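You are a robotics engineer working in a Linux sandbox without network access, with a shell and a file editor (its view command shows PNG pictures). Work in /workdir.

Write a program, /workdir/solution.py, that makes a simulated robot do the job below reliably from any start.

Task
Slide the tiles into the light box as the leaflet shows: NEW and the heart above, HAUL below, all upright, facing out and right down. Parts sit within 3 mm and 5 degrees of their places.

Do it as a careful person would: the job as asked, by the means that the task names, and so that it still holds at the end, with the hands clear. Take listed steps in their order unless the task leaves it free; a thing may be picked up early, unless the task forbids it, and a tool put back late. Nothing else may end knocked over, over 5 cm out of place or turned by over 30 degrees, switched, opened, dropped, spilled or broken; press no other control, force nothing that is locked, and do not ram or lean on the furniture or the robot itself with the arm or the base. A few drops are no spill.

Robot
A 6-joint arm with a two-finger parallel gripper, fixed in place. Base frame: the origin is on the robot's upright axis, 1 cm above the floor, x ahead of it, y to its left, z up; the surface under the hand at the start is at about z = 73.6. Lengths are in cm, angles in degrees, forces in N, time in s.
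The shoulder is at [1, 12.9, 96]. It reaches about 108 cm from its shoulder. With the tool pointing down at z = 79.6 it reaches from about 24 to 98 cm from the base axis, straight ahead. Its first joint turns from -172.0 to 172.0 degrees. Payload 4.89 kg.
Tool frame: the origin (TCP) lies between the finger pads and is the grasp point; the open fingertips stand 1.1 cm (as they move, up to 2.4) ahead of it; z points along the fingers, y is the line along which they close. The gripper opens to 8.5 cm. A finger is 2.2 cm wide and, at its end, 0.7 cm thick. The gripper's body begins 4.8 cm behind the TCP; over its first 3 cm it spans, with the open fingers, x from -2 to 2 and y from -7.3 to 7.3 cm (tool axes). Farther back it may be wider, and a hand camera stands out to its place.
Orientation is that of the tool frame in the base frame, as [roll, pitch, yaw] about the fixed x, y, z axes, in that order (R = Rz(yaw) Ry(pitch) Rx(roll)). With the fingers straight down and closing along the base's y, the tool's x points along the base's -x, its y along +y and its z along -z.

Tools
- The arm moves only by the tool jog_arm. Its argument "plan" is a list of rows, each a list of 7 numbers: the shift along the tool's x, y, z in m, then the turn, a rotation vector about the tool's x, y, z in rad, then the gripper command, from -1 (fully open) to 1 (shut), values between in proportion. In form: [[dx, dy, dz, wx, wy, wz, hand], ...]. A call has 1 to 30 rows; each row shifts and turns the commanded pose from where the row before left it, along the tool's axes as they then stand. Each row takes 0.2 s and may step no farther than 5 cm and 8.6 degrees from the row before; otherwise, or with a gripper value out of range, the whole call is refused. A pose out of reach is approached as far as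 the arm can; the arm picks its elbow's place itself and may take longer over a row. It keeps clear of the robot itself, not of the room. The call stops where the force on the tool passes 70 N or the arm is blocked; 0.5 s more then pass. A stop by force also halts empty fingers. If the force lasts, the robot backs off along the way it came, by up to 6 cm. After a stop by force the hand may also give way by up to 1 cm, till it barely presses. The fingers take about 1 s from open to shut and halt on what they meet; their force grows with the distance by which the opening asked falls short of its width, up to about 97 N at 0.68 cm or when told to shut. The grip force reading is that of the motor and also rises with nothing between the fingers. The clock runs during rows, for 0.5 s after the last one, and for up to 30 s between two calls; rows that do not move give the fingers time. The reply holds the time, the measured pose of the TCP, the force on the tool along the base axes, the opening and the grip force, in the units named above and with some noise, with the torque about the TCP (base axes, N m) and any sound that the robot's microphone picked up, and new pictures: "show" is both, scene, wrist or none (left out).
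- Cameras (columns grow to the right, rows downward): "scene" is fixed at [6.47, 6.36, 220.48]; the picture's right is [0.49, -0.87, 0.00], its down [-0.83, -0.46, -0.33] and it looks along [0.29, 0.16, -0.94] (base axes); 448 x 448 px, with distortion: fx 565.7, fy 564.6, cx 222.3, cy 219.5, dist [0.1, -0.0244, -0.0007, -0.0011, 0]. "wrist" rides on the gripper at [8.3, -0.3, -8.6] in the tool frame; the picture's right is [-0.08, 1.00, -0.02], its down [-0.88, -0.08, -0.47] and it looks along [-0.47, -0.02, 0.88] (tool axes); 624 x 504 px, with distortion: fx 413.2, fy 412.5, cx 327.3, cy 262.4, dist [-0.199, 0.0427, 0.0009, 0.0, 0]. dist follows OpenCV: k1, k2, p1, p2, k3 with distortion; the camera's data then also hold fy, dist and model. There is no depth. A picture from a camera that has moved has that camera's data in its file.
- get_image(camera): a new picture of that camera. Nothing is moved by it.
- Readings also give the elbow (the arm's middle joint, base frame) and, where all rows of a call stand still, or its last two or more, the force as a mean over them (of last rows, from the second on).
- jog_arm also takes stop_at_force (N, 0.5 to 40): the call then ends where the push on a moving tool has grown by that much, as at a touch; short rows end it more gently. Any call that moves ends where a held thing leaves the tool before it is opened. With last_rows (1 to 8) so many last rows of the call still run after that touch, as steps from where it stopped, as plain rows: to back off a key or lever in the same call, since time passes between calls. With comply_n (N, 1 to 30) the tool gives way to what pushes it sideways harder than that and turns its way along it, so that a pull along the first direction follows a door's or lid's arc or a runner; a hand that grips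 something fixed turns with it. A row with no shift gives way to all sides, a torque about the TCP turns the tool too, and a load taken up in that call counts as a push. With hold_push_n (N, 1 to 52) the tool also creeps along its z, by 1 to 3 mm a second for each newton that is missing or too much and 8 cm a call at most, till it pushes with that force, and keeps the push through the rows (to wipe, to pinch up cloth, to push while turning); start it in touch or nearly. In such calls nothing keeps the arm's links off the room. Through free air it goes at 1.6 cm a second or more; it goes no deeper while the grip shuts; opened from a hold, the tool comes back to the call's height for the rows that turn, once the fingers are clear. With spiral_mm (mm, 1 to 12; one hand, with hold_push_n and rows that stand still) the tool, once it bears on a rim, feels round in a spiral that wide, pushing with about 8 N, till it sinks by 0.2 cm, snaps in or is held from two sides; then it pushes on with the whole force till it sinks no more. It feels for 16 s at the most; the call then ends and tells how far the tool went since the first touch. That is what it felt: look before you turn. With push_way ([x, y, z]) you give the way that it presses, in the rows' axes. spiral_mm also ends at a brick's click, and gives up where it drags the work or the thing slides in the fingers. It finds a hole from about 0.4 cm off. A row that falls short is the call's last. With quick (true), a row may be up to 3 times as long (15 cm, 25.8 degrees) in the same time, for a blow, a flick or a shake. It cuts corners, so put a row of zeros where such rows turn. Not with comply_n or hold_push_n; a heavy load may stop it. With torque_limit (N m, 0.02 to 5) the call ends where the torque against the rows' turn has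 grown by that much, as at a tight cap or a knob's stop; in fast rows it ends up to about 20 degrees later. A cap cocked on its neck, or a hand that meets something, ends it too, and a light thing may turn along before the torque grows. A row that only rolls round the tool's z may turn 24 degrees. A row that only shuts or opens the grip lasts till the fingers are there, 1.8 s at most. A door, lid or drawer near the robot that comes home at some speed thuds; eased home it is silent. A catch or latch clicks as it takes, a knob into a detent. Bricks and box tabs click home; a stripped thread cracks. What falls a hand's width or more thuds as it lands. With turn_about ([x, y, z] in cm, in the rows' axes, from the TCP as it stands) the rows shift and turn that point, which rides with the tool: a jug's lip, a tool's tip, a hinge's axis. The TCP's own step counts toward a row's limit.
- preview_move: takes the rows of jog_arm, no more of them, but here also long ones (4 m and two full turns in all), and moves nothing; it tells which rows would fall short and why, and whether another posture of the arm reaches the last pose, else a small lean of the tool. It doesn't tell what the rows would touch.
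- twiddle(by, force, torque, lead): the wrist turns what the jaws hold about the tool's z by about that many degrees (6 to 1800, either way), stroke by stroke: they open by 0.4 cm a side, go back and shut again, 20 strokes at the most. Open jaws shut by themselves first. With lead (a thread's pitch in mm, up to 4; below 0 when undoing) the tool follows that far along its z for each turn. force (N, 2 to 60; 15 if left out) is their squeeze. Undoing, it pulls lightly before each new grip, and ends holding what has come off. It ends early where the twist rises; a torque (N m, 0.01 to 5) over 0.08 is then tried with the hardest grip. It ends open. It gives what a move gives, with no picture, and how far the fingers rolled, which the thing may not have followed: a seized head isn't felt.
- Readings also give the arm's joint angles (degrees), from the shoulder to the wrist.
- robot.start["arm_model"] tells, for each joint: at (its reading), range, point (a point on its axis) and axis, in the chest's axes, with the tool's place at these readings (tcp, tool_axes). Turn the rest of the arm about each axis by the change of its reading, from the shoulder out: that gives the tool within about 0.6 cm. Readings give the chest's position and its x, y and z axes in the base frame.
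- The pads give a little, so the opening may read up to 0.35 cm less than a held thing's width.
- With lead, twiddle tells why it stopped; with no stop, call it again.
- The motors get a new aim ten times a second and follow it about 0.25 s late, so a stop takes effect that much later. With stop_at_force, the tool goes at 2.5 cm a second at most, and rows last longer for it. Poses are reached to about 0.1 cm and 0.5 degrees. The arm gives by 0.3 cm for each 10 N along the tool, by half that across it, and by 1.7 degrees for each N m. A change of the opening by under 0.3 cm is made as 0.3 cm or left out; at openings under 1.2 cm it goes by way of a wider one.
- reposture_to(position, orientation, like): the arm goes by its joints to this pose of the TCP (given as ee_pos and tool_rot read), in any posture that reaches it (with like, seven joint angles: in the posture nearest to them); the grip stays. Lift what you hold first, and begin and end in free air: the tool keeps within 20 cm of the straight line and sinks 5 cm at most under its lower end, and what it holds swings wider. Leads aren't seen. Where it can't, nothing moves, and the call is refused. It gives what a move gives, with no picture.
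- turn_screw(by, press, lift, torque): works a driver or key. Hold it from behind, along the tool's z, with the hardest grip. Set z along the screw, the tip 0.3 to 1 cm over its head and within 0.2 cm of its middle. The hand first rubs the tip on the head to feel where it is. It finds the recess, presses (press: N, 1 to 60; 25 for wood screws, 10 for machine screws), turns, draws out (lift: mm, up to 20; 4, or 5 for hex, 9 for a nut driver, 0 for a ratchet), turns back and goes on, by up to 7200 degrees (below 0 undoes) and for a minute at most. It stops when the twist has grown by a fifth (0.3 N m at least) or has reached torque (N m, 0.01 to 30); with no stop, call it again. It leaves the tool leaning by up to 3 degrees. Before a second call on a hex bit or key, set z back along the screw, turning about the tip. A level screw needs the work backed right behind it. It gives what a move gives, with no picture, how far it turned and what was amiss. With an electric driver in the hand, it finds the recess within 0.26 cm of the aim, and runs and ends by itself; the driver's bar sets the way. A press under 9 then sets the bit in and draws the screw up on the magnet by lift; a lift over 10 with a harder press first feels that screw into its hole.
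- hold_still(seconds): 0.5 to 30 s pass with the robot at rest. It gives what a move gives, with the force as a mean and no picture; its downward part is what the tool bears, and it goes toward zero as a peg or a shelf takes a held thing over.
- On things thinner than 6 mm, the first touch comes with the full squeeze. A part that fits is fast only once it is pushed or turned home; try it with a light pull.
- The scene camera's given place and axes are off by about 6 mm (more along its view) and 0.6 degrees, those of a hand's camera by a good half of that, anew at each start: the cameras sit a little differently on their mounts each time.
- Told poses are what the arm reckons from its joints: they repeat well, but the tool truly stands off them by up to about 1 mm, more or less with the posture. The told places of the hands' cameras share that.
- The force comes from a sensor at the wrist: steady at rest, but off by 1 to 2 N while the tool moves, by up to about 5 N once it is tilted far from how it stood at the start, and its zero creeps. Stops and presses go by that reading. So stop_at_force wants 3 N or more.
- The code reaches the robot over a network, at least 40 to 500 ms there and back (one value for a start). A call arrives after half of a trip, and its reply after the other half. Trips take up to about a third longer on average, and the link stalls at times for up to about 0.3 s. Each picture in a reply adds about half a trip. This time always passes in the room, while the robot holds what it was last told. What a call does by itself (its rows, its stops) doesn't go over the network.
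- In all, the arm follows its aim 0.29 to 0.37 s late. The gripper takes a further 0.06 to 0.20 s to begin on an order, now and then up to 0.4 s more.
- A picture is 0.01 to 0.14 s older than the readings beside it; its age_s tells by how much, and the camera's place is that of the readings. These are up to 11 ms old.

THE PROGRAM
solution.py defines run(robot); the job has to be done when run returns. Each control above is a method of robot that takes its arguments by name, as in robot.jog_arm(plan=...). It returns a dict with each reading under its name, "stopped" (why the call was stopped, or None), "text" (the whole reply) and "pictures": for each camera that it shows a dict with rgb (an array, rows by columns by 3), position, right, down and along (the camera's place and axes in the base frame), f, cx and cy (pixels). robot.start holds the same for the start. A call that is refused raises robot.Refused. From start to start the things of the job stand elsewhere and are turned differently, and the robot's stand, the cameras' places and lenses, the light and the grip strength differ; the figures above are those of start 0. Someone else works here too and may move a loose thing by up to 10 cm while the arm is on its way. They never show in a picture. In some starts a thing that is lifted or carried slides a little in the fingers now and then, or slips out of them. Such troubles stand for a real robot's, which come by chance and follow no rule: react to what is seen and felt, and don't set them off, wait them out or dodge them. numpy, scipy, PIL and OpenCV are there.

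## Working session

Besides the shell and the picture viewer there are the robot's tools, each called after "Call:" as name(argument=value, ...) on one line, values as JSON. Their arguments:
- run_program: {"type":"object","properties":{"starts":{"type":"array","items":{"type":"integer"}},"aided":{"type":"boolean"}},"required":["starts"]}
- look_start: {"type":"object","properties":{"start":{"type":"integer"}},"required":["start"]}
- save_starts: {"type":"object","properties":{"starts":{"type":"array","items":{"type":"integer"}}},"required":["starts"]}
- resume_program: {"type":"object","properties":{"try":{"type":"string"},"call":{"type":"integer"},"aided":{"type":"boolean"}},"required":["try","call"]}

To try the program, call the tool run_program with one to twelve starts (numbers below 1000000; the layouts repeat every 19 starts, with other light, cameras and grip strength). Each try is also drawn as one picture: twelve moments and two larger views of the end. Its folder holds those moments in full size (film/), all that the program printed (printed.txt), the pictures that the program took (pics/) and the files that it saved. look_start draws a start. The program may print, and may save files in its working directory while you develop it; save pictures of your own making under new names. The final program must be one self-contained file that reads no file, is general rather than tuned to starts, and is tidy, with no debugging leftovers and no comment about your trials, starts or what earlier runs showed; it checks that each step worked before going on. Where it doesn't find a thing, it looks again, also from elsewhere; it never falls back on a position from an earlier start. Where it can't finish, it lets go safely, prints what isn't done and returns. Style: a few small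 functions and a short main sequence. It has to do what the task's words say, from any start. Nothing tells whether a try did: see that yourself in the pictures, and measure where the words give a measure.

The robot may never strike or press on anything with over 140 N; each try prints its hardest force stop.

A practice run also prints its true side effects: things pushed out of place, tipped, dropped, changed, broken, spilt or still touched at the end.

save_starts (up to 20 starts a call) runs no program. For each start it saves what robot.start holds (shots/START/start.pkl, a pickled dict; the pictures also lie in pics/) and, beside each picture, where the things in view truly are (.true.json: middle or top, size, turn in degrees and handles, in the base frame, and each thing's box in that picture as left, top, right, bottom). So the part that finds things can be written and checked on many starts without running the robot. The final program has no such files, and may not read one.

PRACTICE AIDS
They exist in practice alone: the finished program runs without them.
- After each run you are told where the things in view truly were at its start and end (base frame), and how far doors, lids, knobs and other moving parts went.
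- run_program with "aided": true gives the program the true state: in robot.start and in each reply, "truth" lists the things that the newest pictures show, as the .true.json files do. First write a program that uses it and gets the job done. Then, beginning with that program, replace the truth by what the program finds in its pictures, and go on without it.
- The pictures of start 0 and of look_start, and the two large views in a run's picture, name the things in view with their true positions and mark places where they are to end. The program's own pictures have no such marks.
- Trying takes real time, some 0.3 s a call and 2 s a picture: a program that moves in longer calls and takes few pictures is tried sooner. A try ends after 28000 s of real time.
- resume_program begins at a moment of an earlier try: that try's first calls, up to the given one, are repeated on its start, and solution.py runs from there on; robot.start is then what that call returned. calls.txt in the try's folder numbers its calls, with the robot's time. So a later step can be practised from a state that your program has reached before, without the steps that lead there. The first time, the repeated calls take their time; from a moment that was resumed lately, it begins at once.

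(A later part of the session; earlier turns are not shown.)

```bash
cd /workdir && wc -l src/*.py && cat src/a_geo.py src/b_see.py
```

```text
  184 src/a_geo.py
  161 src/b_see.py
  166 src/c_arm.py
  166 src/d_find.py
  250 src/e_job.py
  927 total
"""Slide the letter tiles into the light box: NEW and the heart above, HAUL below.

Things are found by fitting block models to the edges in wrist pictures. A fallen tile that can't go
straight into its slot is first turned over on the desk. Units: cm, degrees, N.
"""
import copy
from contextlib import suppress
from functools import partial
from itertools import islice, product

import cv2
import numpy as np
from numpy.linalg import inv, norm
from scipy.optimize import least_squares
from scipy.spatial.transform import Rotation


class Failure(Exception):
    """The job can't be finished."""


class Setback(Failure):
    """A step didn't work, but may be tried again."""


# ---------------------------------------------------------------- geometry

def place(x=0, y=0, z=0, yaw=0, pitch=0, roll=0):
    """A 4x4 pose, or a stack of them if the arguments are arrays."""
    values = np.stack(np.broadcast_arrays(x, y, z, roll, pitch, yaw), -1).astype(float)
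    pose = np.tile(np.eye(4), values.shape[:-1] + (1, 1))
    pose[..., :3, :3] = Rotation.from_euler('xyz', values[..., 3:], degrees=True).as_matrix()
    pose[..., :3, 3] = values[..., :3]
    return pose


def apply(pose, points):
    return np.asarray(points) @ pose[..., :3, :3].swapaxes(-1, -2) + pose[..., None, :3, 3]


def turn_of(pose):
    return Rotation.from_matrix(pose[..., :3, :3]).as_rotvec()


def grid(*axes):
    return np.stack(np.meshgrid(*axes, indexing='ij'), -1).reshape(-1, len(axes)).astype(float)


def unit(vector):
    return vector / (norm(vector, axis=-1, keepdims=True) + 1e-9)


def bearing(vector):
    return np.degrees(np.arctan2(vector[1], vector[0]))


def wrap(angle):
    return (angle + 180) % 360 - 180


def ramp(value, zero, one):
    return np.clip((value - zero) / (one - zero), 0, 1)


def apart(pose, other):
    """How far a tile's corners lie apart between two poses."""
    corners = grid((-2.5, 2.5), 0, (-3.6, 3.6))
    return norm(apply(pose, corners) - apply(other, corners), axis=-1).max(-1)


class Body:
    """A rigid thing made of blocks (x0, x1, y0, y1, z0, z1), with points along their edges."""

    def __init__(self, blocks, step):
        self.blocks, self.pose = np.sort(np.reshape(blocks, (-1, 3, 2))), np.eye(4)
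        self.letter, self.views = None, []
        points, along = [], []
        for block in self.blocks:
            for axis, (low, high) in enumerate(block):
                ticks = np.linspace(low, high, 2 * int((high - low) / step) + 3)[1::2]
                points.append(grid(*block[:axis], ticks, *block[axis + 1:]))
                along.append(np.tile(np.eye(3)[axis], (len(points[-1]), 1)))
        self.points, self.along = np.concatenate(points), np.concatenate(along)

    def at(self, pose):
        body = copy.copy(self)
        body.pose = pose
        return body

    def distance(self, points):
        if len(points) > 20000:
            return np.concatenate([self.distance(part) for part in np.array_split(points, 8)])
        local = apply(inv(self.pose), points)[:, None]
        beyond = np.maximum(self.blocks[..., 0] - local, local - self.blocks[..., 1])
        return (norm(np.maximum(beyond, 0), axis=2) + np.minimum(beyond.max(2), 0)).min(1)

    def gap(self, other):
        return min(a.distance(apply(b.pose, b.points)).min() for a, b in ((self, other), (other, self)))

    def hides(self, eye, points, reach=0.995):
        """Whether the body cuts the lines of sight from the eye to the points."""
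        local = apply(inv(self.pose), np.vstack([eye, points]))
        cuts = (self.blocks - local[0, :, None]).T[..., None] / (local[1:] - local[0] + 1e-9).T[:, None]
        enter, leave = cuts.min(0).max(0), cuts.max(0).min(0)
        return ((0 < enter) & (enter < np.minimum(leave, reach))).any(0)

    def outline(self, eye):
        """Edge points on the silhouette (own frame) and the way outward at each (base frame)."""
        points = apply(self.pose, self.points)
        side = np.cross(unit(points - eye), self.along @ self.pose[:3, :3].T)
        left, right = (self.hides(eye, points + 0.01 * way * unit(side), 9) for way in (-1, 1))
        keep = (left != right) & (norm(side, axis=1) > 0.2)
        return self.points[keep], (unit(side) * np.where(left, 1, -1)[:, None])[keep]


def rim(xs, ys, zs, inset, count):
    """For points round a rectangle: each point, one a little along the rim and one inside it."""
    corners = grid(xs, ys, zs)[[0, 1, 3, 2], None]
    sides = np.roll(corners, -1, 0) - corners
    points = corners + sides * np.linspace(0, 1, 2 * count + 1)[1::2, None]
    return np.reshape([points, points + 0.1 * unit(sides), points + inset * unit(np.roll(sides, -1, 0))], (3, -1, 3))


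def glyph(stroke, width=4, height=25):
    """A dark letter on white, drawn from a stroke of x, y pairs. All in mm, at 2 pixels a mm."""
    canvas = np.full((76, 80), 255, np.uint8)
    points = np.int32(np.reshape(stroke, (-1, 2)) * (2, -2) + (40, height))
    cv2.polylines(canvas[38 - height:38 + height], [points], False, 0, 2 * width)
    return cv2.GaussianBlur(np.float32(canvas), (0, 0), 2.5)


def fingertip(width):
    """How far the fingertips stand ahead of the TCP at this opening."""
    return np.sqrt(5.715 ** 2 - (width / 2 - 0.5) ** 2) - 3.3


# ---------------------------------------------------------------- the things (x right, y back, z up)

TILE = Body([(-2.5, 2.5, -0.15, 0.15, -3.6, 3.6)], 0.4)
BOX = Body([(-12.55, 12.55, -5.82, 5.7, 0.3, 1.15), (-11.97, 11.97, -3.8, 4.68, 1.15, 7.38),
            (-11.97, 11.97, 1.2, 4.68, 7.38, 14.58), (-12, 12, -4.5, -3.8, 1.15, 2.8), (-12, 12, 0.5, 1.2, 8.8, 10)]
           + [(x - 0.6, x + 0.6, y, y + 0.7, z, z + 4.5)
              for x in np.arange(-2, 3) * 5.7 for y, z in ((-4.5, 2.8), (0.5, 10))], 0.6)
BOARD_PARTS = ((-57.5, 7.1, -17.5, 17.5), (7.1, 25.9, 7.4, 17.5), (25.9, 57.5, -17.5, 17.5))
BOARD = Body([(*part, -0.01, 0) for part in BOARD_PARTS], 1)
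SHEET = Body([(-21, 21, 0, 0.4, 0, 29.7)], 1)
LEAFLET = Body([(-21, 21, 0.45, 18, -0.7, 29.7)], 1)
# From the board's middle: the desk, two walls, the cabinet, the shelf, the board and the racks' rails.
ROOM = Body([(-60, 59, -43, 18, -9, -1.35), (-120, 70, 17.5, 40, -9, 90), (58.7, 80, -70, 18, -9, 90),
             (-120, -59, -47, 18, -9, 22), (-120, 59, -34, 18, 67, 90)] + [(*part, -9, -0.45) for part in BOARD_PARTS]
            + [(x - 11.1, x + 11.1, y + 0.35 * side, y + 1.2 * side, -1, 1.2)
               for x, y in ((-35, -13), (-35, -4.5), (38.5, -6.5), (38.5, 3.5)) for side in (-1, 1)], 200)

TILE_RIM = rim((-2.5, 2.5), 0, (-3.6, 3.6), 0.7, 6)
BOX_RIM = np.hstack([rim((-12, 12), (1.2, 4.7), 14.6, 1.2, 5), rim((-12, 12), (-3.8, 1.2), 7.4, 1.2, 5),
                     rim((-12.6, 12.6), (-5.8, 5.8), 0, 1.2, 5)])
BOARD_RIM = rim((-57.5, 57.5), (-17.5, 17.5), 0, 2.5, 12)
LEAFLET_RIM = rim((-21, 21), 0, (0, 29.7), 0.8, 12)

GLYPHS = {
    'N': glyph([-8, -13, -8, 13, 8, -13, 8, 13]),
    'E': glyph([9, 10.5, -7, 10.5, -7, 0, 8, 0, -7, 0, -7, -10.5, 9, -10.5]),
    'W': glyph([-14.5, 13, -7.5, -13, 0, 13, 7.5, -13, 14.5, 13]),
    'heart': glyph([-9, 7, 0, -4, 9, 7, 0, 2, -9, 7], 17, 36),
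    'H': glyph([-8, -13, -8, 13, -8, 0, 8, 0, 8, 13, 8, -13]),
    'A': glyph([-10, -13, 0, 13, 10, -13, 6, -4, -6, -4]),
    'U': glyph([-8, 13, -8, -5, -5, -10, 0, -11, 5, -10, 8, -5, 8, 13]),
    'L': glyph([-6, 13, -6, -10.5, 8, -10.5]),
    'O': glyph(10.5 * place(yaw=np.arange(0, 361, 20))[:, :2, 0], 4, 28),
    'T': glyph([-9, 10.5, 9, 10.5, 0, 10.5, 0, -13]),
}
# Where each tile sits in the box, in the leaflet's order.
SEATS = {letter: place(5.7 * (column - 1.5), y, z)
         for row, y, z in ((('N', 'E', 'W', 'heart'), 1, 13), (('H', 'A', 'U', 'L'), -4, 5.8))
         for column, letter in enumerate(row)}
SLOT_DEPTH = 5.2
# Where to feel for a slot's mouth (right, back): most widely along the pads, where the jaws don't centre the tile.
FACE_PROBES = grid((0, 0.25, -0.25, 0.5, -0.5), (-0.2, -0.35, -0.05))
EDGE_PROBES = grid(0, (-0.35, -0.2, -0.5, -0.05, -0.65, 0.1, -0.8))
# Where on the desk a tile can be left, from the board's middle, and how: upright, face up, face down, on a side.
SPOTS = place((17, 30, 17, 42, -30), (-17, -27, -27, -27, -27), -0.9)
STANCES = place(z=(3.6, 0.15, 0.15, 2.5, 2.5), pitch=(0, 0, 0, -90, 90), roll=(0, -90, 90, 0, 0))
ATTEMPTS = 20  # per tile
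PLAY = 1.3  # how much wider than a tile the jaws open
from a_geo import *


# ---------------------------------------------------------------- pictures

class View:
    """A wrist picture. All views share the correction of the camera's mount and its white point."""
    mount, white = np.eye(4), np.full(3, 220.0)

    def __init__(self, picture, hand):
        self.lens, self.hand = picture, hand
        self.rgb = cv2.GaussianBlur(np.float32(picture['rgb']), (0, 0), 0.7)
        self.told = place(*picture['position'])
        self.told[:3, :3] = np.transpose([picture[axis] for axis in ('right', 'down', 'along')])

    @property
    def eye(self):
        return (self.told @ View.mount)[:3, 3]

    def project(self, points):
        k1, k2, p1, p2 = self.lens['dist'][:4]
        local = apply(inv(self.told @ View.mount), np.reshape(points, (-1, 3)))
        x, y = np.clip(local[:, :2] / np.maximum(local[:, 2:], 1e-3), -2, 2).T
        r2 = x * x + y * y
        gain = np.where(r2 < 1.8, 1 + k1 * r2 + k2 * r2 * r2 + 2 * p1 * y + 2 * p2 * x, 2)
        column = self.lens['f'] * (x * gain + p2 * r2) + self.lens['cx']
        row = self.lens['fy'] * (y * gain + p1 * r2) + self.lens['cy']
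        return np.stack([column, row], -1).reshape(np.shape(points)[:-1] + (2,))

    def frames(self, pixels):
        middle = np.array(self.rgb.shape[1::-1]) / 2
        return (abs(pixels[..., 0] - middle[0]) < middle[0] - 5) & (abs(pixels[..., 1] - middle[1]) < middle[1] - 5)

    def hidden(self, points, things):
        return np.any([body.hides(self.eye, points) for body in things], 0)

    def sees(self, points, things):
        return self.frames(self.project(points)) & ~self.hidden(points, self.hand + things)

    def sample(self, pixels):
        return cv2.remap(self.rgb, np.float32(pixels), None, cv2.INTER_LINEAR, borderMode=cv2.BORDER_REPLICATE)

    def lookup(self, image, pixels):
        framed = self.frames(pixels)
        index = np.rint(pixels * framed[..., None]).astype(int)
        return image[index[..., 1], index[..., 0]] * framed

    def colour(self, name):
        """Per pixel: 1 for the named colour, -1 for one that rules it out, 0 for neither."""
        red, green, blue = np.log((cv2.GaussianBlur(self.rgb, (0, 0), 1.2) + 1) / View.white).transpose(2, 0, 1)
        rosy, woody = ramp(red - green, 0.13, 0.22), ramp(green - blue, 0.11, 0.19)
        light = ramp(green, -1, -0.75)
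        return {'black': 1 - 2 * light, 'white': light * (1 - 2 * np.maximum(rosy, woody)),
                'pink': light * (rosy * (1 - woody) * (red - green < 0.45) - woody)}[name]

    def edges(self, blur):
        """Strength and direction (as a doubled complex angle) of the edges near each pixel."""
        gy, gx = np.gradient(cv2.GaussianBlur(self.rgb, (0, 0), 1), axis=(0, 1))
        field = ((gx + 1j * gy) ** 2).sum(2) / (cv2.dilate((gx * gx + gy * gy).sum(2), np.ones((5, 5))) + 25)
        return cv2.GaussianBlur(np.dstack([field.real, field.imag]), (0, 0), blur) @ (blur, blur * 1j)

    def match(self, body, others, reach):
        """Points of the body's visible outline, the edge pixels found for them, their normals and distances."""
        local, outward = body.outline(self.eye)
        points = apply(body.pose, local)
        seen = self.sees(points + 0.2 * outward, others) & self.sees(points - 0.1 * outward, others)
        pixels = self.project(points)
        along = unit(self.project(points + 0.01 * np.cross(unit(points - self.eye), outward)) - pixels)
        normal = along[:, ::-1] * (1, -1)
        steps = np.arange(-reach - 1, reach + 1.1, 0.25)
        across = pixels[:, None] + steps[:, None] * normal[:, None]
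        profile = np.mean([self.sample(across + shift * along[:, None]) for shift in range(-2, 3)], 0)
        dark = body.blocks is BOX.blocks
        if not dark:  # a white thing differs from its background in hue more surely than in brightness
            profile = 130 * np.log(profile + 50)
            profile += 6 * (profile - profile.mean(2, keepdims=True))
        drop, steps = profile[:, :-8] - profile[:, 8:], steps[5:-5]
        shade = drop.mean(2, keepdims=True)
        strength = norm(drop - 0.6 * shade * ((shade < 0) != dark), axis=2)
        middle = strength[:, 1:-1]
        peaks = (middle >= strength[:, :-2]) & (middle > strength[:, 2:]) & (middle > np.maximum(8, 0.25 * middle.max(1, keepdims=True)))
        offset = steps[(peaks * np.sqrt(middle) * np.exp(-(steps / reach) ** 2)).argmax(1)]
        return local[seen], (pixels + offset[:, None] * normal)[seen], (normal * peaks.any(1)[:, None])[seen], offset[seen]


def fit(body, views, others, give, reaches, calibrate=False):
    """Move the body, by about give per axis, till its outline lies on the edges in the views."""
    start, mount = body.pose, View.mount

    def misfit(change):
        body.pose = start @ place(*change[:6] * give)
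        if calibrate:
            View.mount = mount @ place(*change[6:])
        return np.concatenate([0.3 * change] + [((view.project(apply(body.pose, local)) - pixels) * normal).sum(1)
                                                for view, (local, pixels, normal, _) in zip(views, matches)])

    change = np.zeros(12 if calibrate else 6)
    for reach in reaches:
        matches = [view.match(body, others, reach) for view in views]
        change = least_squares(misfit, change, loss='cauchy', f_scale=reach / 4, max_nfev=12).x
        misfit(change)


def support(body, views, others, unseen=0):
    """The share of the body's visible outline that lies on edges in the views; near unseen if little is visible."""
    offsets = np.concatenate([view.match(body, others, 7)[3] for view in views])
    return (np.sum(abs(offsets) < 1.6) + 8 * unseen) / (len(offsets) + 8)


def search(face, colour, views, others, poses, give, blur, allowed=lambda poses: 1, taken=()):
    """Yield the allowed poses at which a face of this colour shows its rim best, leaving out places that are taken."""
    maps = [(view, view.colour(colour), view.edges(blur)) for view in views]

    def score(poses):
        points = apply(poses, face[:, None])
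        normals = poses[:, :3, :3] @ unit(np.cross(*(face[1:, 0] - face[0, 0])))
        upper = points[0, ..., 2] > poses[:, 2:3, 3] - 1.3  # a rack may hide the foot
        total, count = np.zeros(len(poses)), np.ones(len(poses))
        for view, tint, edges in maps:
            facing = ramp(abs((unit(view.eye - poses[:, :3, 3]) * normals).sum(1)), 0.05, 0.4)
            shown = facing * view.frames(view.project(points[0])).mean(1) * ~view.hidden(poses[:, :3, 3], others)
            on, beside, within = view.project(points[:, shown > 0])
            edge = -(view.lookup(edges, on) * (unit(beside - on) @ (1, -1j)) ** 2).real
            inside, clutter = view.lookup(tint, within), 0.3 * abs(view.lookup(edges, within))
            merit = inside * np.where(inside > 0, edge - clutter, 0.7)
            total[shown > 0] += facing[shown > 0] * merit.mean(1, where=upper[shown > 0])
            count += shown
        return total / count

    scores = np.concatenate([score(part) for part in np.array_split(poses, len(poses) // 500 + 1)])
    poses, scores = poses[scores > 0.05], scores[scores > 0.05] * allowed(poses[scores > 0.05])
    marks, random = apply(poses, face[0, ::5]), np.random.default_rng(0)
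    while scores.any():
        alike = norm(marks - marks[scores.argmax()], axis=2).max(1) < 4 * give[0]
        best = poses[alike][np.argsort(-scores[alike])[:8]]
        for shrink in np.geomspace(1, 0.2, 7):
            jitter = random.normal(size=(30 * len(best), 6)) * give * shrink
            tries = np.concatenate([best, best.repeat(30, 0) @ place(*jitter.T)])
            best = tries[np.argsort(-score(tries) * allowed(tries))[:8]]
        yield best[0]
        scores[np.any([alike] + [body.distance(poses[:, :3, 3]) < 1.5 for body in taken], 0)] = 0


def legible(pose, eye):
    """Whether a letter on a face at this pose is big enough to read from the eye."""
    sight = eye - pose[:3, 3]
    return -sight @ pose[:3, 1] > 0.009 * (sight ** 2).sum(-1)


def read(pose, views, others):
    """Every letter's match with a face at this pose, best first: (score, letter, height error)."""
    face = grid(np.arange(2.3, -2.26, -0.05), -0.15, np.arange(-2.3, 2.26, 0.05))[:, ::-1].reshape(92, 92, 3)
    matches = []
    for view in views:
        if legible(pose, view.eye) and view.sees(apply(pose, grid((-1.2, 0, 1.2), -0.2, (-1.2, 0, 1.2))), others).all():
            patch = view.sample(view.project(apply(pose, face)))[..., 1]
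            patch = patch / np.float32(np.percentile(patch, 85, axis=1, keepdims=True) + 1)
            for letter, template in GLYPHS.items():
                _, score, _, (_, row) = cv2.minMaxLoc(cv2.matchTemplate(patch, template, cv2.TM_CCOEFF_NORMED))
                matches.append((score * ramp(patch.std(), 0.05, 0.1), letter, (8 - row) * 0.05))
    return sorted(matches, reverse=True)
```

```bash
cd /workdir && cat src/c_arm.py src/d_find.py
```

```text
from b_see import *


# ---------------------------------------------------------------- the arm

class Arm:
    """Moves the hand, and what it holds, round the things that the scene knows."""

    def __init__(self, robot, scene):
        model, chest = robot.start['arm_model'], np.array(robot.start['chest position'])
        joints = [i for i, (low, high) in enumerate(model['range']) if high > low]
        self.zero, self.limits, self.axes = (np.array(model[key], float)[joints] for key in ('at', 'range', 'axis'))
        self.limits += (10, -10)
        self.limits[1, 0] = -13  # leaning farther back, the upper arm nears the robot's body
        self.pivots, self.home = np.array(model['point'])[joints] + chest, place(*(model['tcp'] + chest))
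        self.home[:3, :3] = np.transpose(model['tool_axes'])
        self.robot, self.scene, self.held = robot, scene, None
        self.note(robot.start)
        self.aim, self.opening = self.pose, 8.5
        self.camera = apply(inv(self.pose), [robot.start['pictures']['wrist']['position']])[0]

    def note(self, reply):
        self.pose, self.width = place(*reply['ee_pos'], *reply['tool_rot'][::-1]), reply['gripper_width']

    def hand(self, width):
        tip, (x, y, z) = fingertip(width), self.camera
        fingers = [(-half, half, side * width / 2, side * (width / 2 + thick), tip - back, tip - front)
                   for side in (-1, 1) for half, thick, front, back in ((1.1, 0.8, 0, 2), (1.2, 1.5, 2, 4), (2, 3.6, 4, 6.5))]
        return Body(fingers + [(-2.1, 2.1, -7.3, 7.3, -8, tip - 6.5), (-4.2, 4.2, -6, 6, -18, -7),
                               (2, x + 3, y - 3, y + 3, z - 5, z + 1.2)], 1)

    def parts(self):
        return [self.hand(max(self.opening, self.width))] + ([self.held] if self.held else [])

    def chain(self, angles):
        """The tool's pose and each joint's pivot and axis at these joint angles."""
        moved, pivots, axes = np.eye(4), [], []
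        for pivot, axis, angle in zip(self.pivots, self.axes, np.radians(angles - self.zero)):
            pivots.append(moved[:3, :3] @ pivot + moved[:3, 3])
            axes.append(moved[:3, :3] @ axis)
            moved[:3, :3] = moved[:3, :3] @ cv2.Rodrigues(axis * angle)[0]
            moved[:3, 3] = pivots[-1] - moved[:3, :3] @ pivot
        return moved @ self.home, np.array(pivots), np.array(axes)

    def solve(self, pose):
        """Joint angles for a pose of the tool, and whether they reach it within their limits."""
        swing = bearing(pose[:, 3]) - 10
        angles = np.array([swing, 10, 85, 95, 90, wrap(swing + 90 - bearing(pose[:, 1]))])
        for _ in range(16):
            tool, pivots, axes = self.chain(angles)
            error = np.r_[(pose - tool)[:3, 3] / 30, cv2.Rodrigues(pose[:3, :3] @ tool[:3, :3].T)[0][:, 0]]
            if abs(error).max() < 1e-3:
                return angles, np.all((self.limits[:, 0] < angles) & (angles < self.limits[:, 1]))
            rates = np.c_[np.cross(axes, tool[:3, 3] - pivots) / 30, axes]
            change = np.degrees(np.linalg.solve(rates @ rates.T + 1e-4 * np.eye(6), rates @ error))
            angles += change * min(1, 20 / abs(change).max())
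            angles[2], angles[5] = max(angles[2], 5), wrap(angles[5])
        return angles, False

    def clears(self, pose, parts, things, margin):
        """Whether the tool can take this pose with its parts and the wrist clear of the things."""
        angles, reached = self.solve(pose)
        return reached and all(
            thing.distance(self.chain(angles)[1][2:]).min() > 7
            and all(part.at(pose @ part.pose).gap(thing) > margin for part in parts) for thing in things)

    def line(self, start, goal, step):
        """Poses along a straight line, spinning the way round that the last joint allows."""
        first, last = self.solve(start)[0], self.solve(goal)[0]
        spin = wrap(bearing(goal[:, 1]) - bearing(start[:, 1]))
        spin += 360 * round((last[0] - last[5] - first[0] + first[5] - spin) / 360)
        lean, shift = turn_of(inv(start) @ place(yaw=-spin) @ goal), (goal - start)[:3, 3]
        count = int(max(norm(shift) / step, (abs(spin) + np.degrees(norm(lean))) / 8)) + 1
        share = np.minimum(np.arange(1, count + 2) / count, 1)
        poses = place(yaw=spin * share) @ start
        poses[:, :3, :3] = poses[:, :3, :3] @ Rotation.from_rotvec(np.outer(share, lean)).as_matrix()
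        poses[:, :3, 3] = start[:3, 3] + np.outer(share, shift)
        return poses

    def follow(self, poses, **options):
        """Run through the poses; False if a touch or a limit ends it early."""
        steps = inv(np.concatenate([[self.aim], poses[:-1]])) @ poses
        rows = np.c_[steps[:, :3, 3] / 100, turn_of(steps), np.full(len(steps), 1 - self.opening / 4.25)].round(7)
        for first in range(0, len(rows), 30):
            reply = self.robot.jog_arm(plan=rows[first:first + 30].tolist(), **options)
            self.note(reply)
            short = reply['stopped'] or 'out of reach' in reply['text']
            self.aim = self.pose if short else poses[first:first + 30][-1]
            if self.held and (self.width < self.opening + 0.1 or 'left the tool' in reply['text']):
                self.scene.sink(self.let_go())
                raise Setback('the tile is not in the fingers')
            if short:
                return False
        return True

    def go(self, goal, step=2, **options):
        return self.follow(self.line(self.aim, goal, step), **options)

    def trim(self):
        """Take out what the measured pose lacks of the aim."""
        goal, self.aim = self.aim, self.pose
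        self.go(goal)

    def jaws(self, opening):
        self.opening = opening
        self.go(self.aim)

    def let_go(self):
        """Open the jaws and draw them back. The tile is a loose one again."""
        tile, self.held = self.held.at(self.pose @ self.held.pose), None
        self.scene.tiles.append(tile)
        self.scene.released = tile.pose
        self.jaws(min(self.width + PLAY, 8.5))
        self.go(place(z=2) @ self.aim @ place(z=-6))
        return tile

    def above(self, pose, height=28):
        """A pose at travelling height over this one, nearer in or farther out if it has to be."""
        rise = max(self.scene.room.pose[2, 3] + height - pose[2, 3], 0)
        raised = [place(*(out * unit(pose[:2, 3])), rise) @ pose for out in (0, -3, 3, -6, 6, -9, 9)]
        return next((high for high in raised if self.solve(high)[1]), raised[0])

    def route(self, goal):
        """A free path to the goal: straight, low, over the top, or by way of the middle of the arm's reach."""
        parts, level = self.parts(), max(self.aim[2, 3], goal[2, 3]) - self.scene.room.pose[2, 3]
        low, high = ([self.above(end, height) for end in (self.aim, goal)] for height in (np.clip(level, 16, 28), 28))
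        hubs = [place(*(62 * unit(end[:2, 3])), end[2, 3], bearing(end[:, 1]) - 90, 180) for end in high]
        ways = [(1.2, []), (1.2, low), *product((1.2, -0.3), (high, [high[0], *hubs, high[1]]))]
        for room, stops in ways[bool(self.held):]:
            poses = np.concatenate([self.line(a, b, 4) for a, b in zip([self.aim, *stops], [*stops, goal])])
            gone, left = (norm((poses - end)[:, :3, 3], axis=1) for end in (self.aim, goal))
            margins = np.minimum(np.minimum(gone - 2, left) / 4, room)
            if all(self.clears(pose, parts, self.scene.things(), margin) for pose, margin in zip(poses[1:], margins[1:])):
                return poses
        return None

    def travel(self, goal):
        poses = self.route(goal)
        if poses is None or not self.follow(poses):
            raise Setback('the way is not free')

    def picture(self):
        self.go(self.aim)
        hand = [part.at(self.pose @ part.pose) for part in self.parts()]
        return View(self.robot.get_image(camera='wrist')['pictures']['wrist'], hand)

    def look(self, target, wish, subject=None, face=None):
        """A list with a picture of the target from about target + wish, or an empty one if there is no such view."""
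        azimuth, polar, scale, yaw = grid(range(0, 360, 15), range(2, 60, 6), (0.85, 1, 1.3), range(0, 360, 30)).T
        back = place(yaw=azimuth, pitch=polar)[:, :3, 2]
        eyes, poses = target + back * scale[:, None] * norm(wish), place(yaw=yaw, pitch=180)
        gaze = poses[:, :3, :3] @ unit(np.array([-0.35, 0, 1]))
        lean = np.arccos(np.clip(-(gaze * back).sum(1), -1, 1))
        poses[:, :3, :3] = Rotation.from_rotvec(unit(np.cross(back, gaze)) * lean[:, None]).as_matrix() @ poses[:, :3, :3]
        poses[:, :3, 3] = eyes - poses[:, :3, :3] @ self.camera
        off = norm(eyes - target - wish, axis=1)
        cost = off + 8 * lean + abs(wrap(yaw + 90 - bearing(self.aim[:, 1]))) / 60
        usable = (off < 1.2 * norm(wish)) & (lean < 0.8) & (face is None or legible(face, eyes))
        for spot in target + grid((-1, 1), (-1, 1), 0.5) if face is None else apply(face, grid((-1.5, 1.5), -0.2, (-1.5, 1.5))):
            usable &= ~np.any([thing.hides(spot, eyes) for thing in self.scene.things(subject)], 0)
        self.opening = self.opening if self.held else 8.5
        hand = self.parts()
        for pose in poses[usable][np.argsort(cost[usable])]:
            if self.clears(pose, hand, self.scene.things(), 2) and (path := self.route(pose)) is not None:
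                return [self.picture()] if self.follow(path) else []
        return []
from c_arm import *


# ---------------------------------------------------------------- finding things

class Scene:
    """What has been found so far."""

    def __init__(self):
        self.room = self.leaflet = self.box = None
        self.tiles, self.seated, self.misses, self.released = [], [], [], np.eye(4)

    def missing(self):
        return len(GLYPHS) - len(self.tiles) - len(self.seated)

    def seat(self, letter):
        return self.box.pose @ SEATS[letter]

    def sink(self, tile):
        """Expect a falling tile on whatever is under it."""
        while tile.pose[2, 3] > self.room.pose[2, 3] + 3.7 and min(tile.gap(self.box), tile.gap(self.leaflet)) > 0:
            tile.pose = place(z=-0.2) @ tile.pose

    def all_tiles(self):
        return self.tiles + [TILE.at(self.seat(letter)) for letter in self.seated]

    def things(self, but=None):
        return [thing for thing in (self.room, self.leaflet, self.box, *self.all_tiles()) if thing not in (None, but)]


def find_one(name, model, face, colour, views, poses, give, others):
    """The best supported placing of a model, starting from these poses."""
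    found = [model.at(pose) for pose in islice(search(face, colour, views, [], poses, give, 7), 8)]
    for body in found:
        fit(body, views, others, give, (14, 9, 5, 3))
    if not found:
        raise Setback(f'the {name} is not in sight')
    return max(found, key=lambda body: support(body, views, others))


def find_fixtures(scene, views):
    """Find the board, which places the furniture, and the leaflet and the light box."""
    spots = place(*grid(range(35, 90, 2), range(5, 70, 2), 75, range(-75, -10, 4)).T)
    board = find_one('board', BOARD, BOARD_RIM, 'pink', views, spots, (1.5, 1.5, 1, 2, 0, 0), []).pose
    spots = board @ place(*grid(np.arange(-40, 40, 1.5), np.arange(-36, 12, 1.5), 0, range(0, 360, 8)).T)
    box = find_one('light box', BOX, BOX_RIM, 'black', views, spots, (1, 1, 1, 5, 0, 0), [])
    spots = board @ place(*grid(np.arange(-45, 45, 1.5), np.arange(-15, 9, 1.5), 0.6, range(-20, 21, 5), 0, -30).T)
    leaflet = find_one('leaflet', SHEET, LEAFLET_RIM, 'white', views, spots, (0.7, 0.7, 0.2, 1, 0, 0), [box])
    scene.room, scene.leaflet, scene.box = ROOM.at(board), LEAFLET.at(leaflet.pose), box


def measure(scene, tile, views):
    """Fit a tile to the views, squared up if it stands or lies level. False unless two views show it."""
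    free, others = tile.at(tile.pose), scene.things(tile)
    fit(free, views, others, (0.5, 0.5, 0.3, 4, 2, 2), (8, 5, 3))
    up = free.pose[2, :3]
    square = tile.at(free.pose @ place(0, 0, 0, *np.degrees(np.cross(up.round(), up))[::-1]))
    fit(square, views, others, (0.3, 0.3, 0.3, 0, 0, 0), (3, 2))
    for trial in (square, free) if abs(up).max() > np.cos(np.radians(3)) else (free,):
        if support(trial, views, others) > 0.7 and sum(support(trial, [view], others) > 0.6 for view in views) > 1:
            tile.pose = trial.pose
            return True
    return False


def name_tile(scene, tile, views):
    """Read the tile's letter if these views or its earlier ones show it, and turn its pose to match."""
    tile.views = tile.views + views
    readings = [(score - handicap, letter, tile.pose @ flip)
                for flip, handicap in ((place(), 0), (place(yaw=180), 0), (place(pitch=180), 0.06), (place(roll=180), 0.06))
                for score, letter, _ in read(tile.pose @ flip, tile.views, scene.things(tile))[:1]]
    score, letter, pose = max(readings, key=lambda reading: reading[0], default=(0, None, None))
    if score > 0.8:
        tile.letter, tile.pose = letter, pose


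def has_room(scene, poses):
    """Per pose, whether a tile can be there: resting on something, in nothing, no drawing and no window of the box."""
    points = apply(poses, grid((0, -2.5, 2.5), 0, (0, -3.6, 3.6)))
    room, leaflet, box, *tiles = (thing.distance(points.reshape(-1, 3)).reshape(-1, 9) for thing in scene.things())
    resting = (points[..., 2].min(1) < scene.room.pose[2, 3] + 2.1) | (box.min(1) < 1)
    clear = [gaps.min(1) > -0.5 for gaps in (room, leaflet, box)] + [gaps[:, 0] > 0.05 for gaps in tiles]
    return np.all([resting, *clear, leaflet[:, 0] > 0.7, (box.min(1) > -0.1) | (box.max(1) > 1.2)], 0)


def find_tiles(scene, views, points, turns):
    """Add the tiles that the views show with their upper part at one of the points, in about one of the turns."""
    points = points[np.all([thing.distance(points) > (0 if thing in (scene.room, scene.box) else 0.6) for thing in scene.things()], 0)]
    votes = [view.lookup(cv2.dilate(view.colour('white'), np.ones((9, 9))), view.project(points))
             * view.sees(points, scene.things()) for view in views]
    points = points[(np.sum(votes, 0) > 1.5) & (np.sum(np.less(votes, -0.5), 0) <= len(views) // 6)]
    poses = np.reshape([place(*point) @ turns for point in points], (-1, 4, 4))
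    foot = poses[:, 2, 3] - abs(poses[:, 2, :3]) @ (2.5, 0.15, 3.6) - scene.room.pose[2, 3]
    poses = poses[(-1.4 < foot) & ((foot < 2) | (scene.box.distance(poses[:, :3, 3] - (0, 0, 2)) < 2.8))]
    found, allowed = [], partial(has_room, scene)
    poses = search(TILE_RIM, 'white', views, scene.things(), poses, (0.5, 0.5, 0.3, 7, 3, 3), 3, allowed, found)
    for tile in map(TILE.at, islice(poses, scene.missing() + 22)):
        if not (measure(scene, tile, views) and allowed(tile.pose[None])[0]) \
                or any(norm((tile.pose - other.pose)[:, 3]) < 1.5 for other in scene.all_tiles()):
            continue
        top, moved = scene.released[:3, 2], unit((tile.pose - scene.released)[:3, 3] * (1, 1, 0))
        if tile.pose[:3, 2] @ (top + top[2] * moved) < 0:  # a fallen tile's upper end points away from where it stood
            tile.pose = tile.pose @ place(pitch=180)
        name_tile(scene, tile, views)
        scene.tiles.append(tile)
        found.append(tile)
        if not scene.missing():
            break


def find_fallen(scene, views, spot):
    """Find tiles that lie, lean or stand in any way round a spot, on the desk or on the box."""
    ticks = np.arange(-14, 14.1, 0.8)
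    points = grid(spot[0] + ticks, spot[1] + ticks, scene.room.pose[2, 3] + np.arange(-0.7, 21, 0.85))
    leans = np.concatenate([grid(range(0, 180, 15), 0, range(0, 180, 30)), grid(range(0, 180, 15), 90, 0),
                            grid(range(0, 360, 15), (18, 38, 58, 76), (0, 90))])
    turns = place(yaw=leans[:, 0], roll=leans[:, 1]) @ place(z=-1.7, pitch=leans[:, 2])
    find_tiles(scene, views, points[(points[:, 2] < scene.room.pose[2, 3] + 8) | (scene.box.distance(points) < 7)], turns)


def look_round(arm, scene, spot, subject):
    """Look at a spot till the subject is measured. Failing that, forget tiles that are gone and find new ones."""
    views = []
    for wish in ((9, -13, 21), (-9, -13, 21), (0, -20, 28), (0, 4, 32)):
        views += arm.look(spot, scene.room.pose[:3, :3] @ wish, subject)
        if subject and len(views) > 1 and measure(scene, subject, views):
            return name_tile(scene, subject, views)
    for tile in list(scene.tiles):
        in_view = sum(view.sees(apply(tile.pose, TILE_RIM[2]), scene.things(tile)).mean() > 0.55 for view in views) > 2
        if tile is subject or in_view and not measure(scene, tile, views):
            scene.tiles.remove(tile)
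    if views and scene.missing():
        find_fallen(scene, views, spot)


def survey(arm, scene):
    """Look along the desk and round the box, find the fixtures and calibrate the camera on the box."""
    for radius in (51, 54, 52):
        views = []
        for pose in place(6, 0, 109, (13, 31, 49, 67, 85)) @ place(radius, pitch=162):
            arm.travel(pose) if scene.room else arm.go(pose, 4)
            views.append(arm.picture())
        pixels = np.concatenate([view.rgb[::4, ::4].reshape(-1, 3) for view in views])
        View.white = np.median(pixels[pixels.min(1) >= np.percentile(pixels.min(1), 94)], 0)
        find_fixtures(scene, views)
        box, others = scene.box, scene.all_tiles()
        close = [view for wish in ((0, -16, 24), (15, -6, 23), (0, 0, 27), (-15, -6, 23))
                 for view in arm.look(box.pose[:3, 3] + (0, 0, 9), box.pose[:3, :3] @ wish, box)]
        fit(box, views + close, others, (1, 1, 1, 3, 1, 1), (24, 16, 10, 6, 3, 2), calibrate=True)
        if len(close) > 2 and all(support(box, [view], others) > 0.55 for view in close):
            break
        View.mount = np.eye(4)
    else:
        raise Setback('the light box could not be measured')
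    find_fixtures(scene, views + close)
    scene.box = box
    return views + close


def find_racked(arm, scene, views):
    """Look at the racks and find the tiles that stand."""
    board = scene.room.pose
    for spot in apply(board, ((44, -3, 4), (30, -3, 4), (-31, -3, 4), (-41, -10, 4))):
        views += arm.look(spot, board[:3, :3] @ (0, -20, 28))
    points = apply(board, grid(np.arange(-58, 58, 0.7), np.arange(-40, 17, 0.7), 6.2))
    find_tiles(scene, views, points, place(z=-2.6, yaw=range(0, 180, 15)))
```

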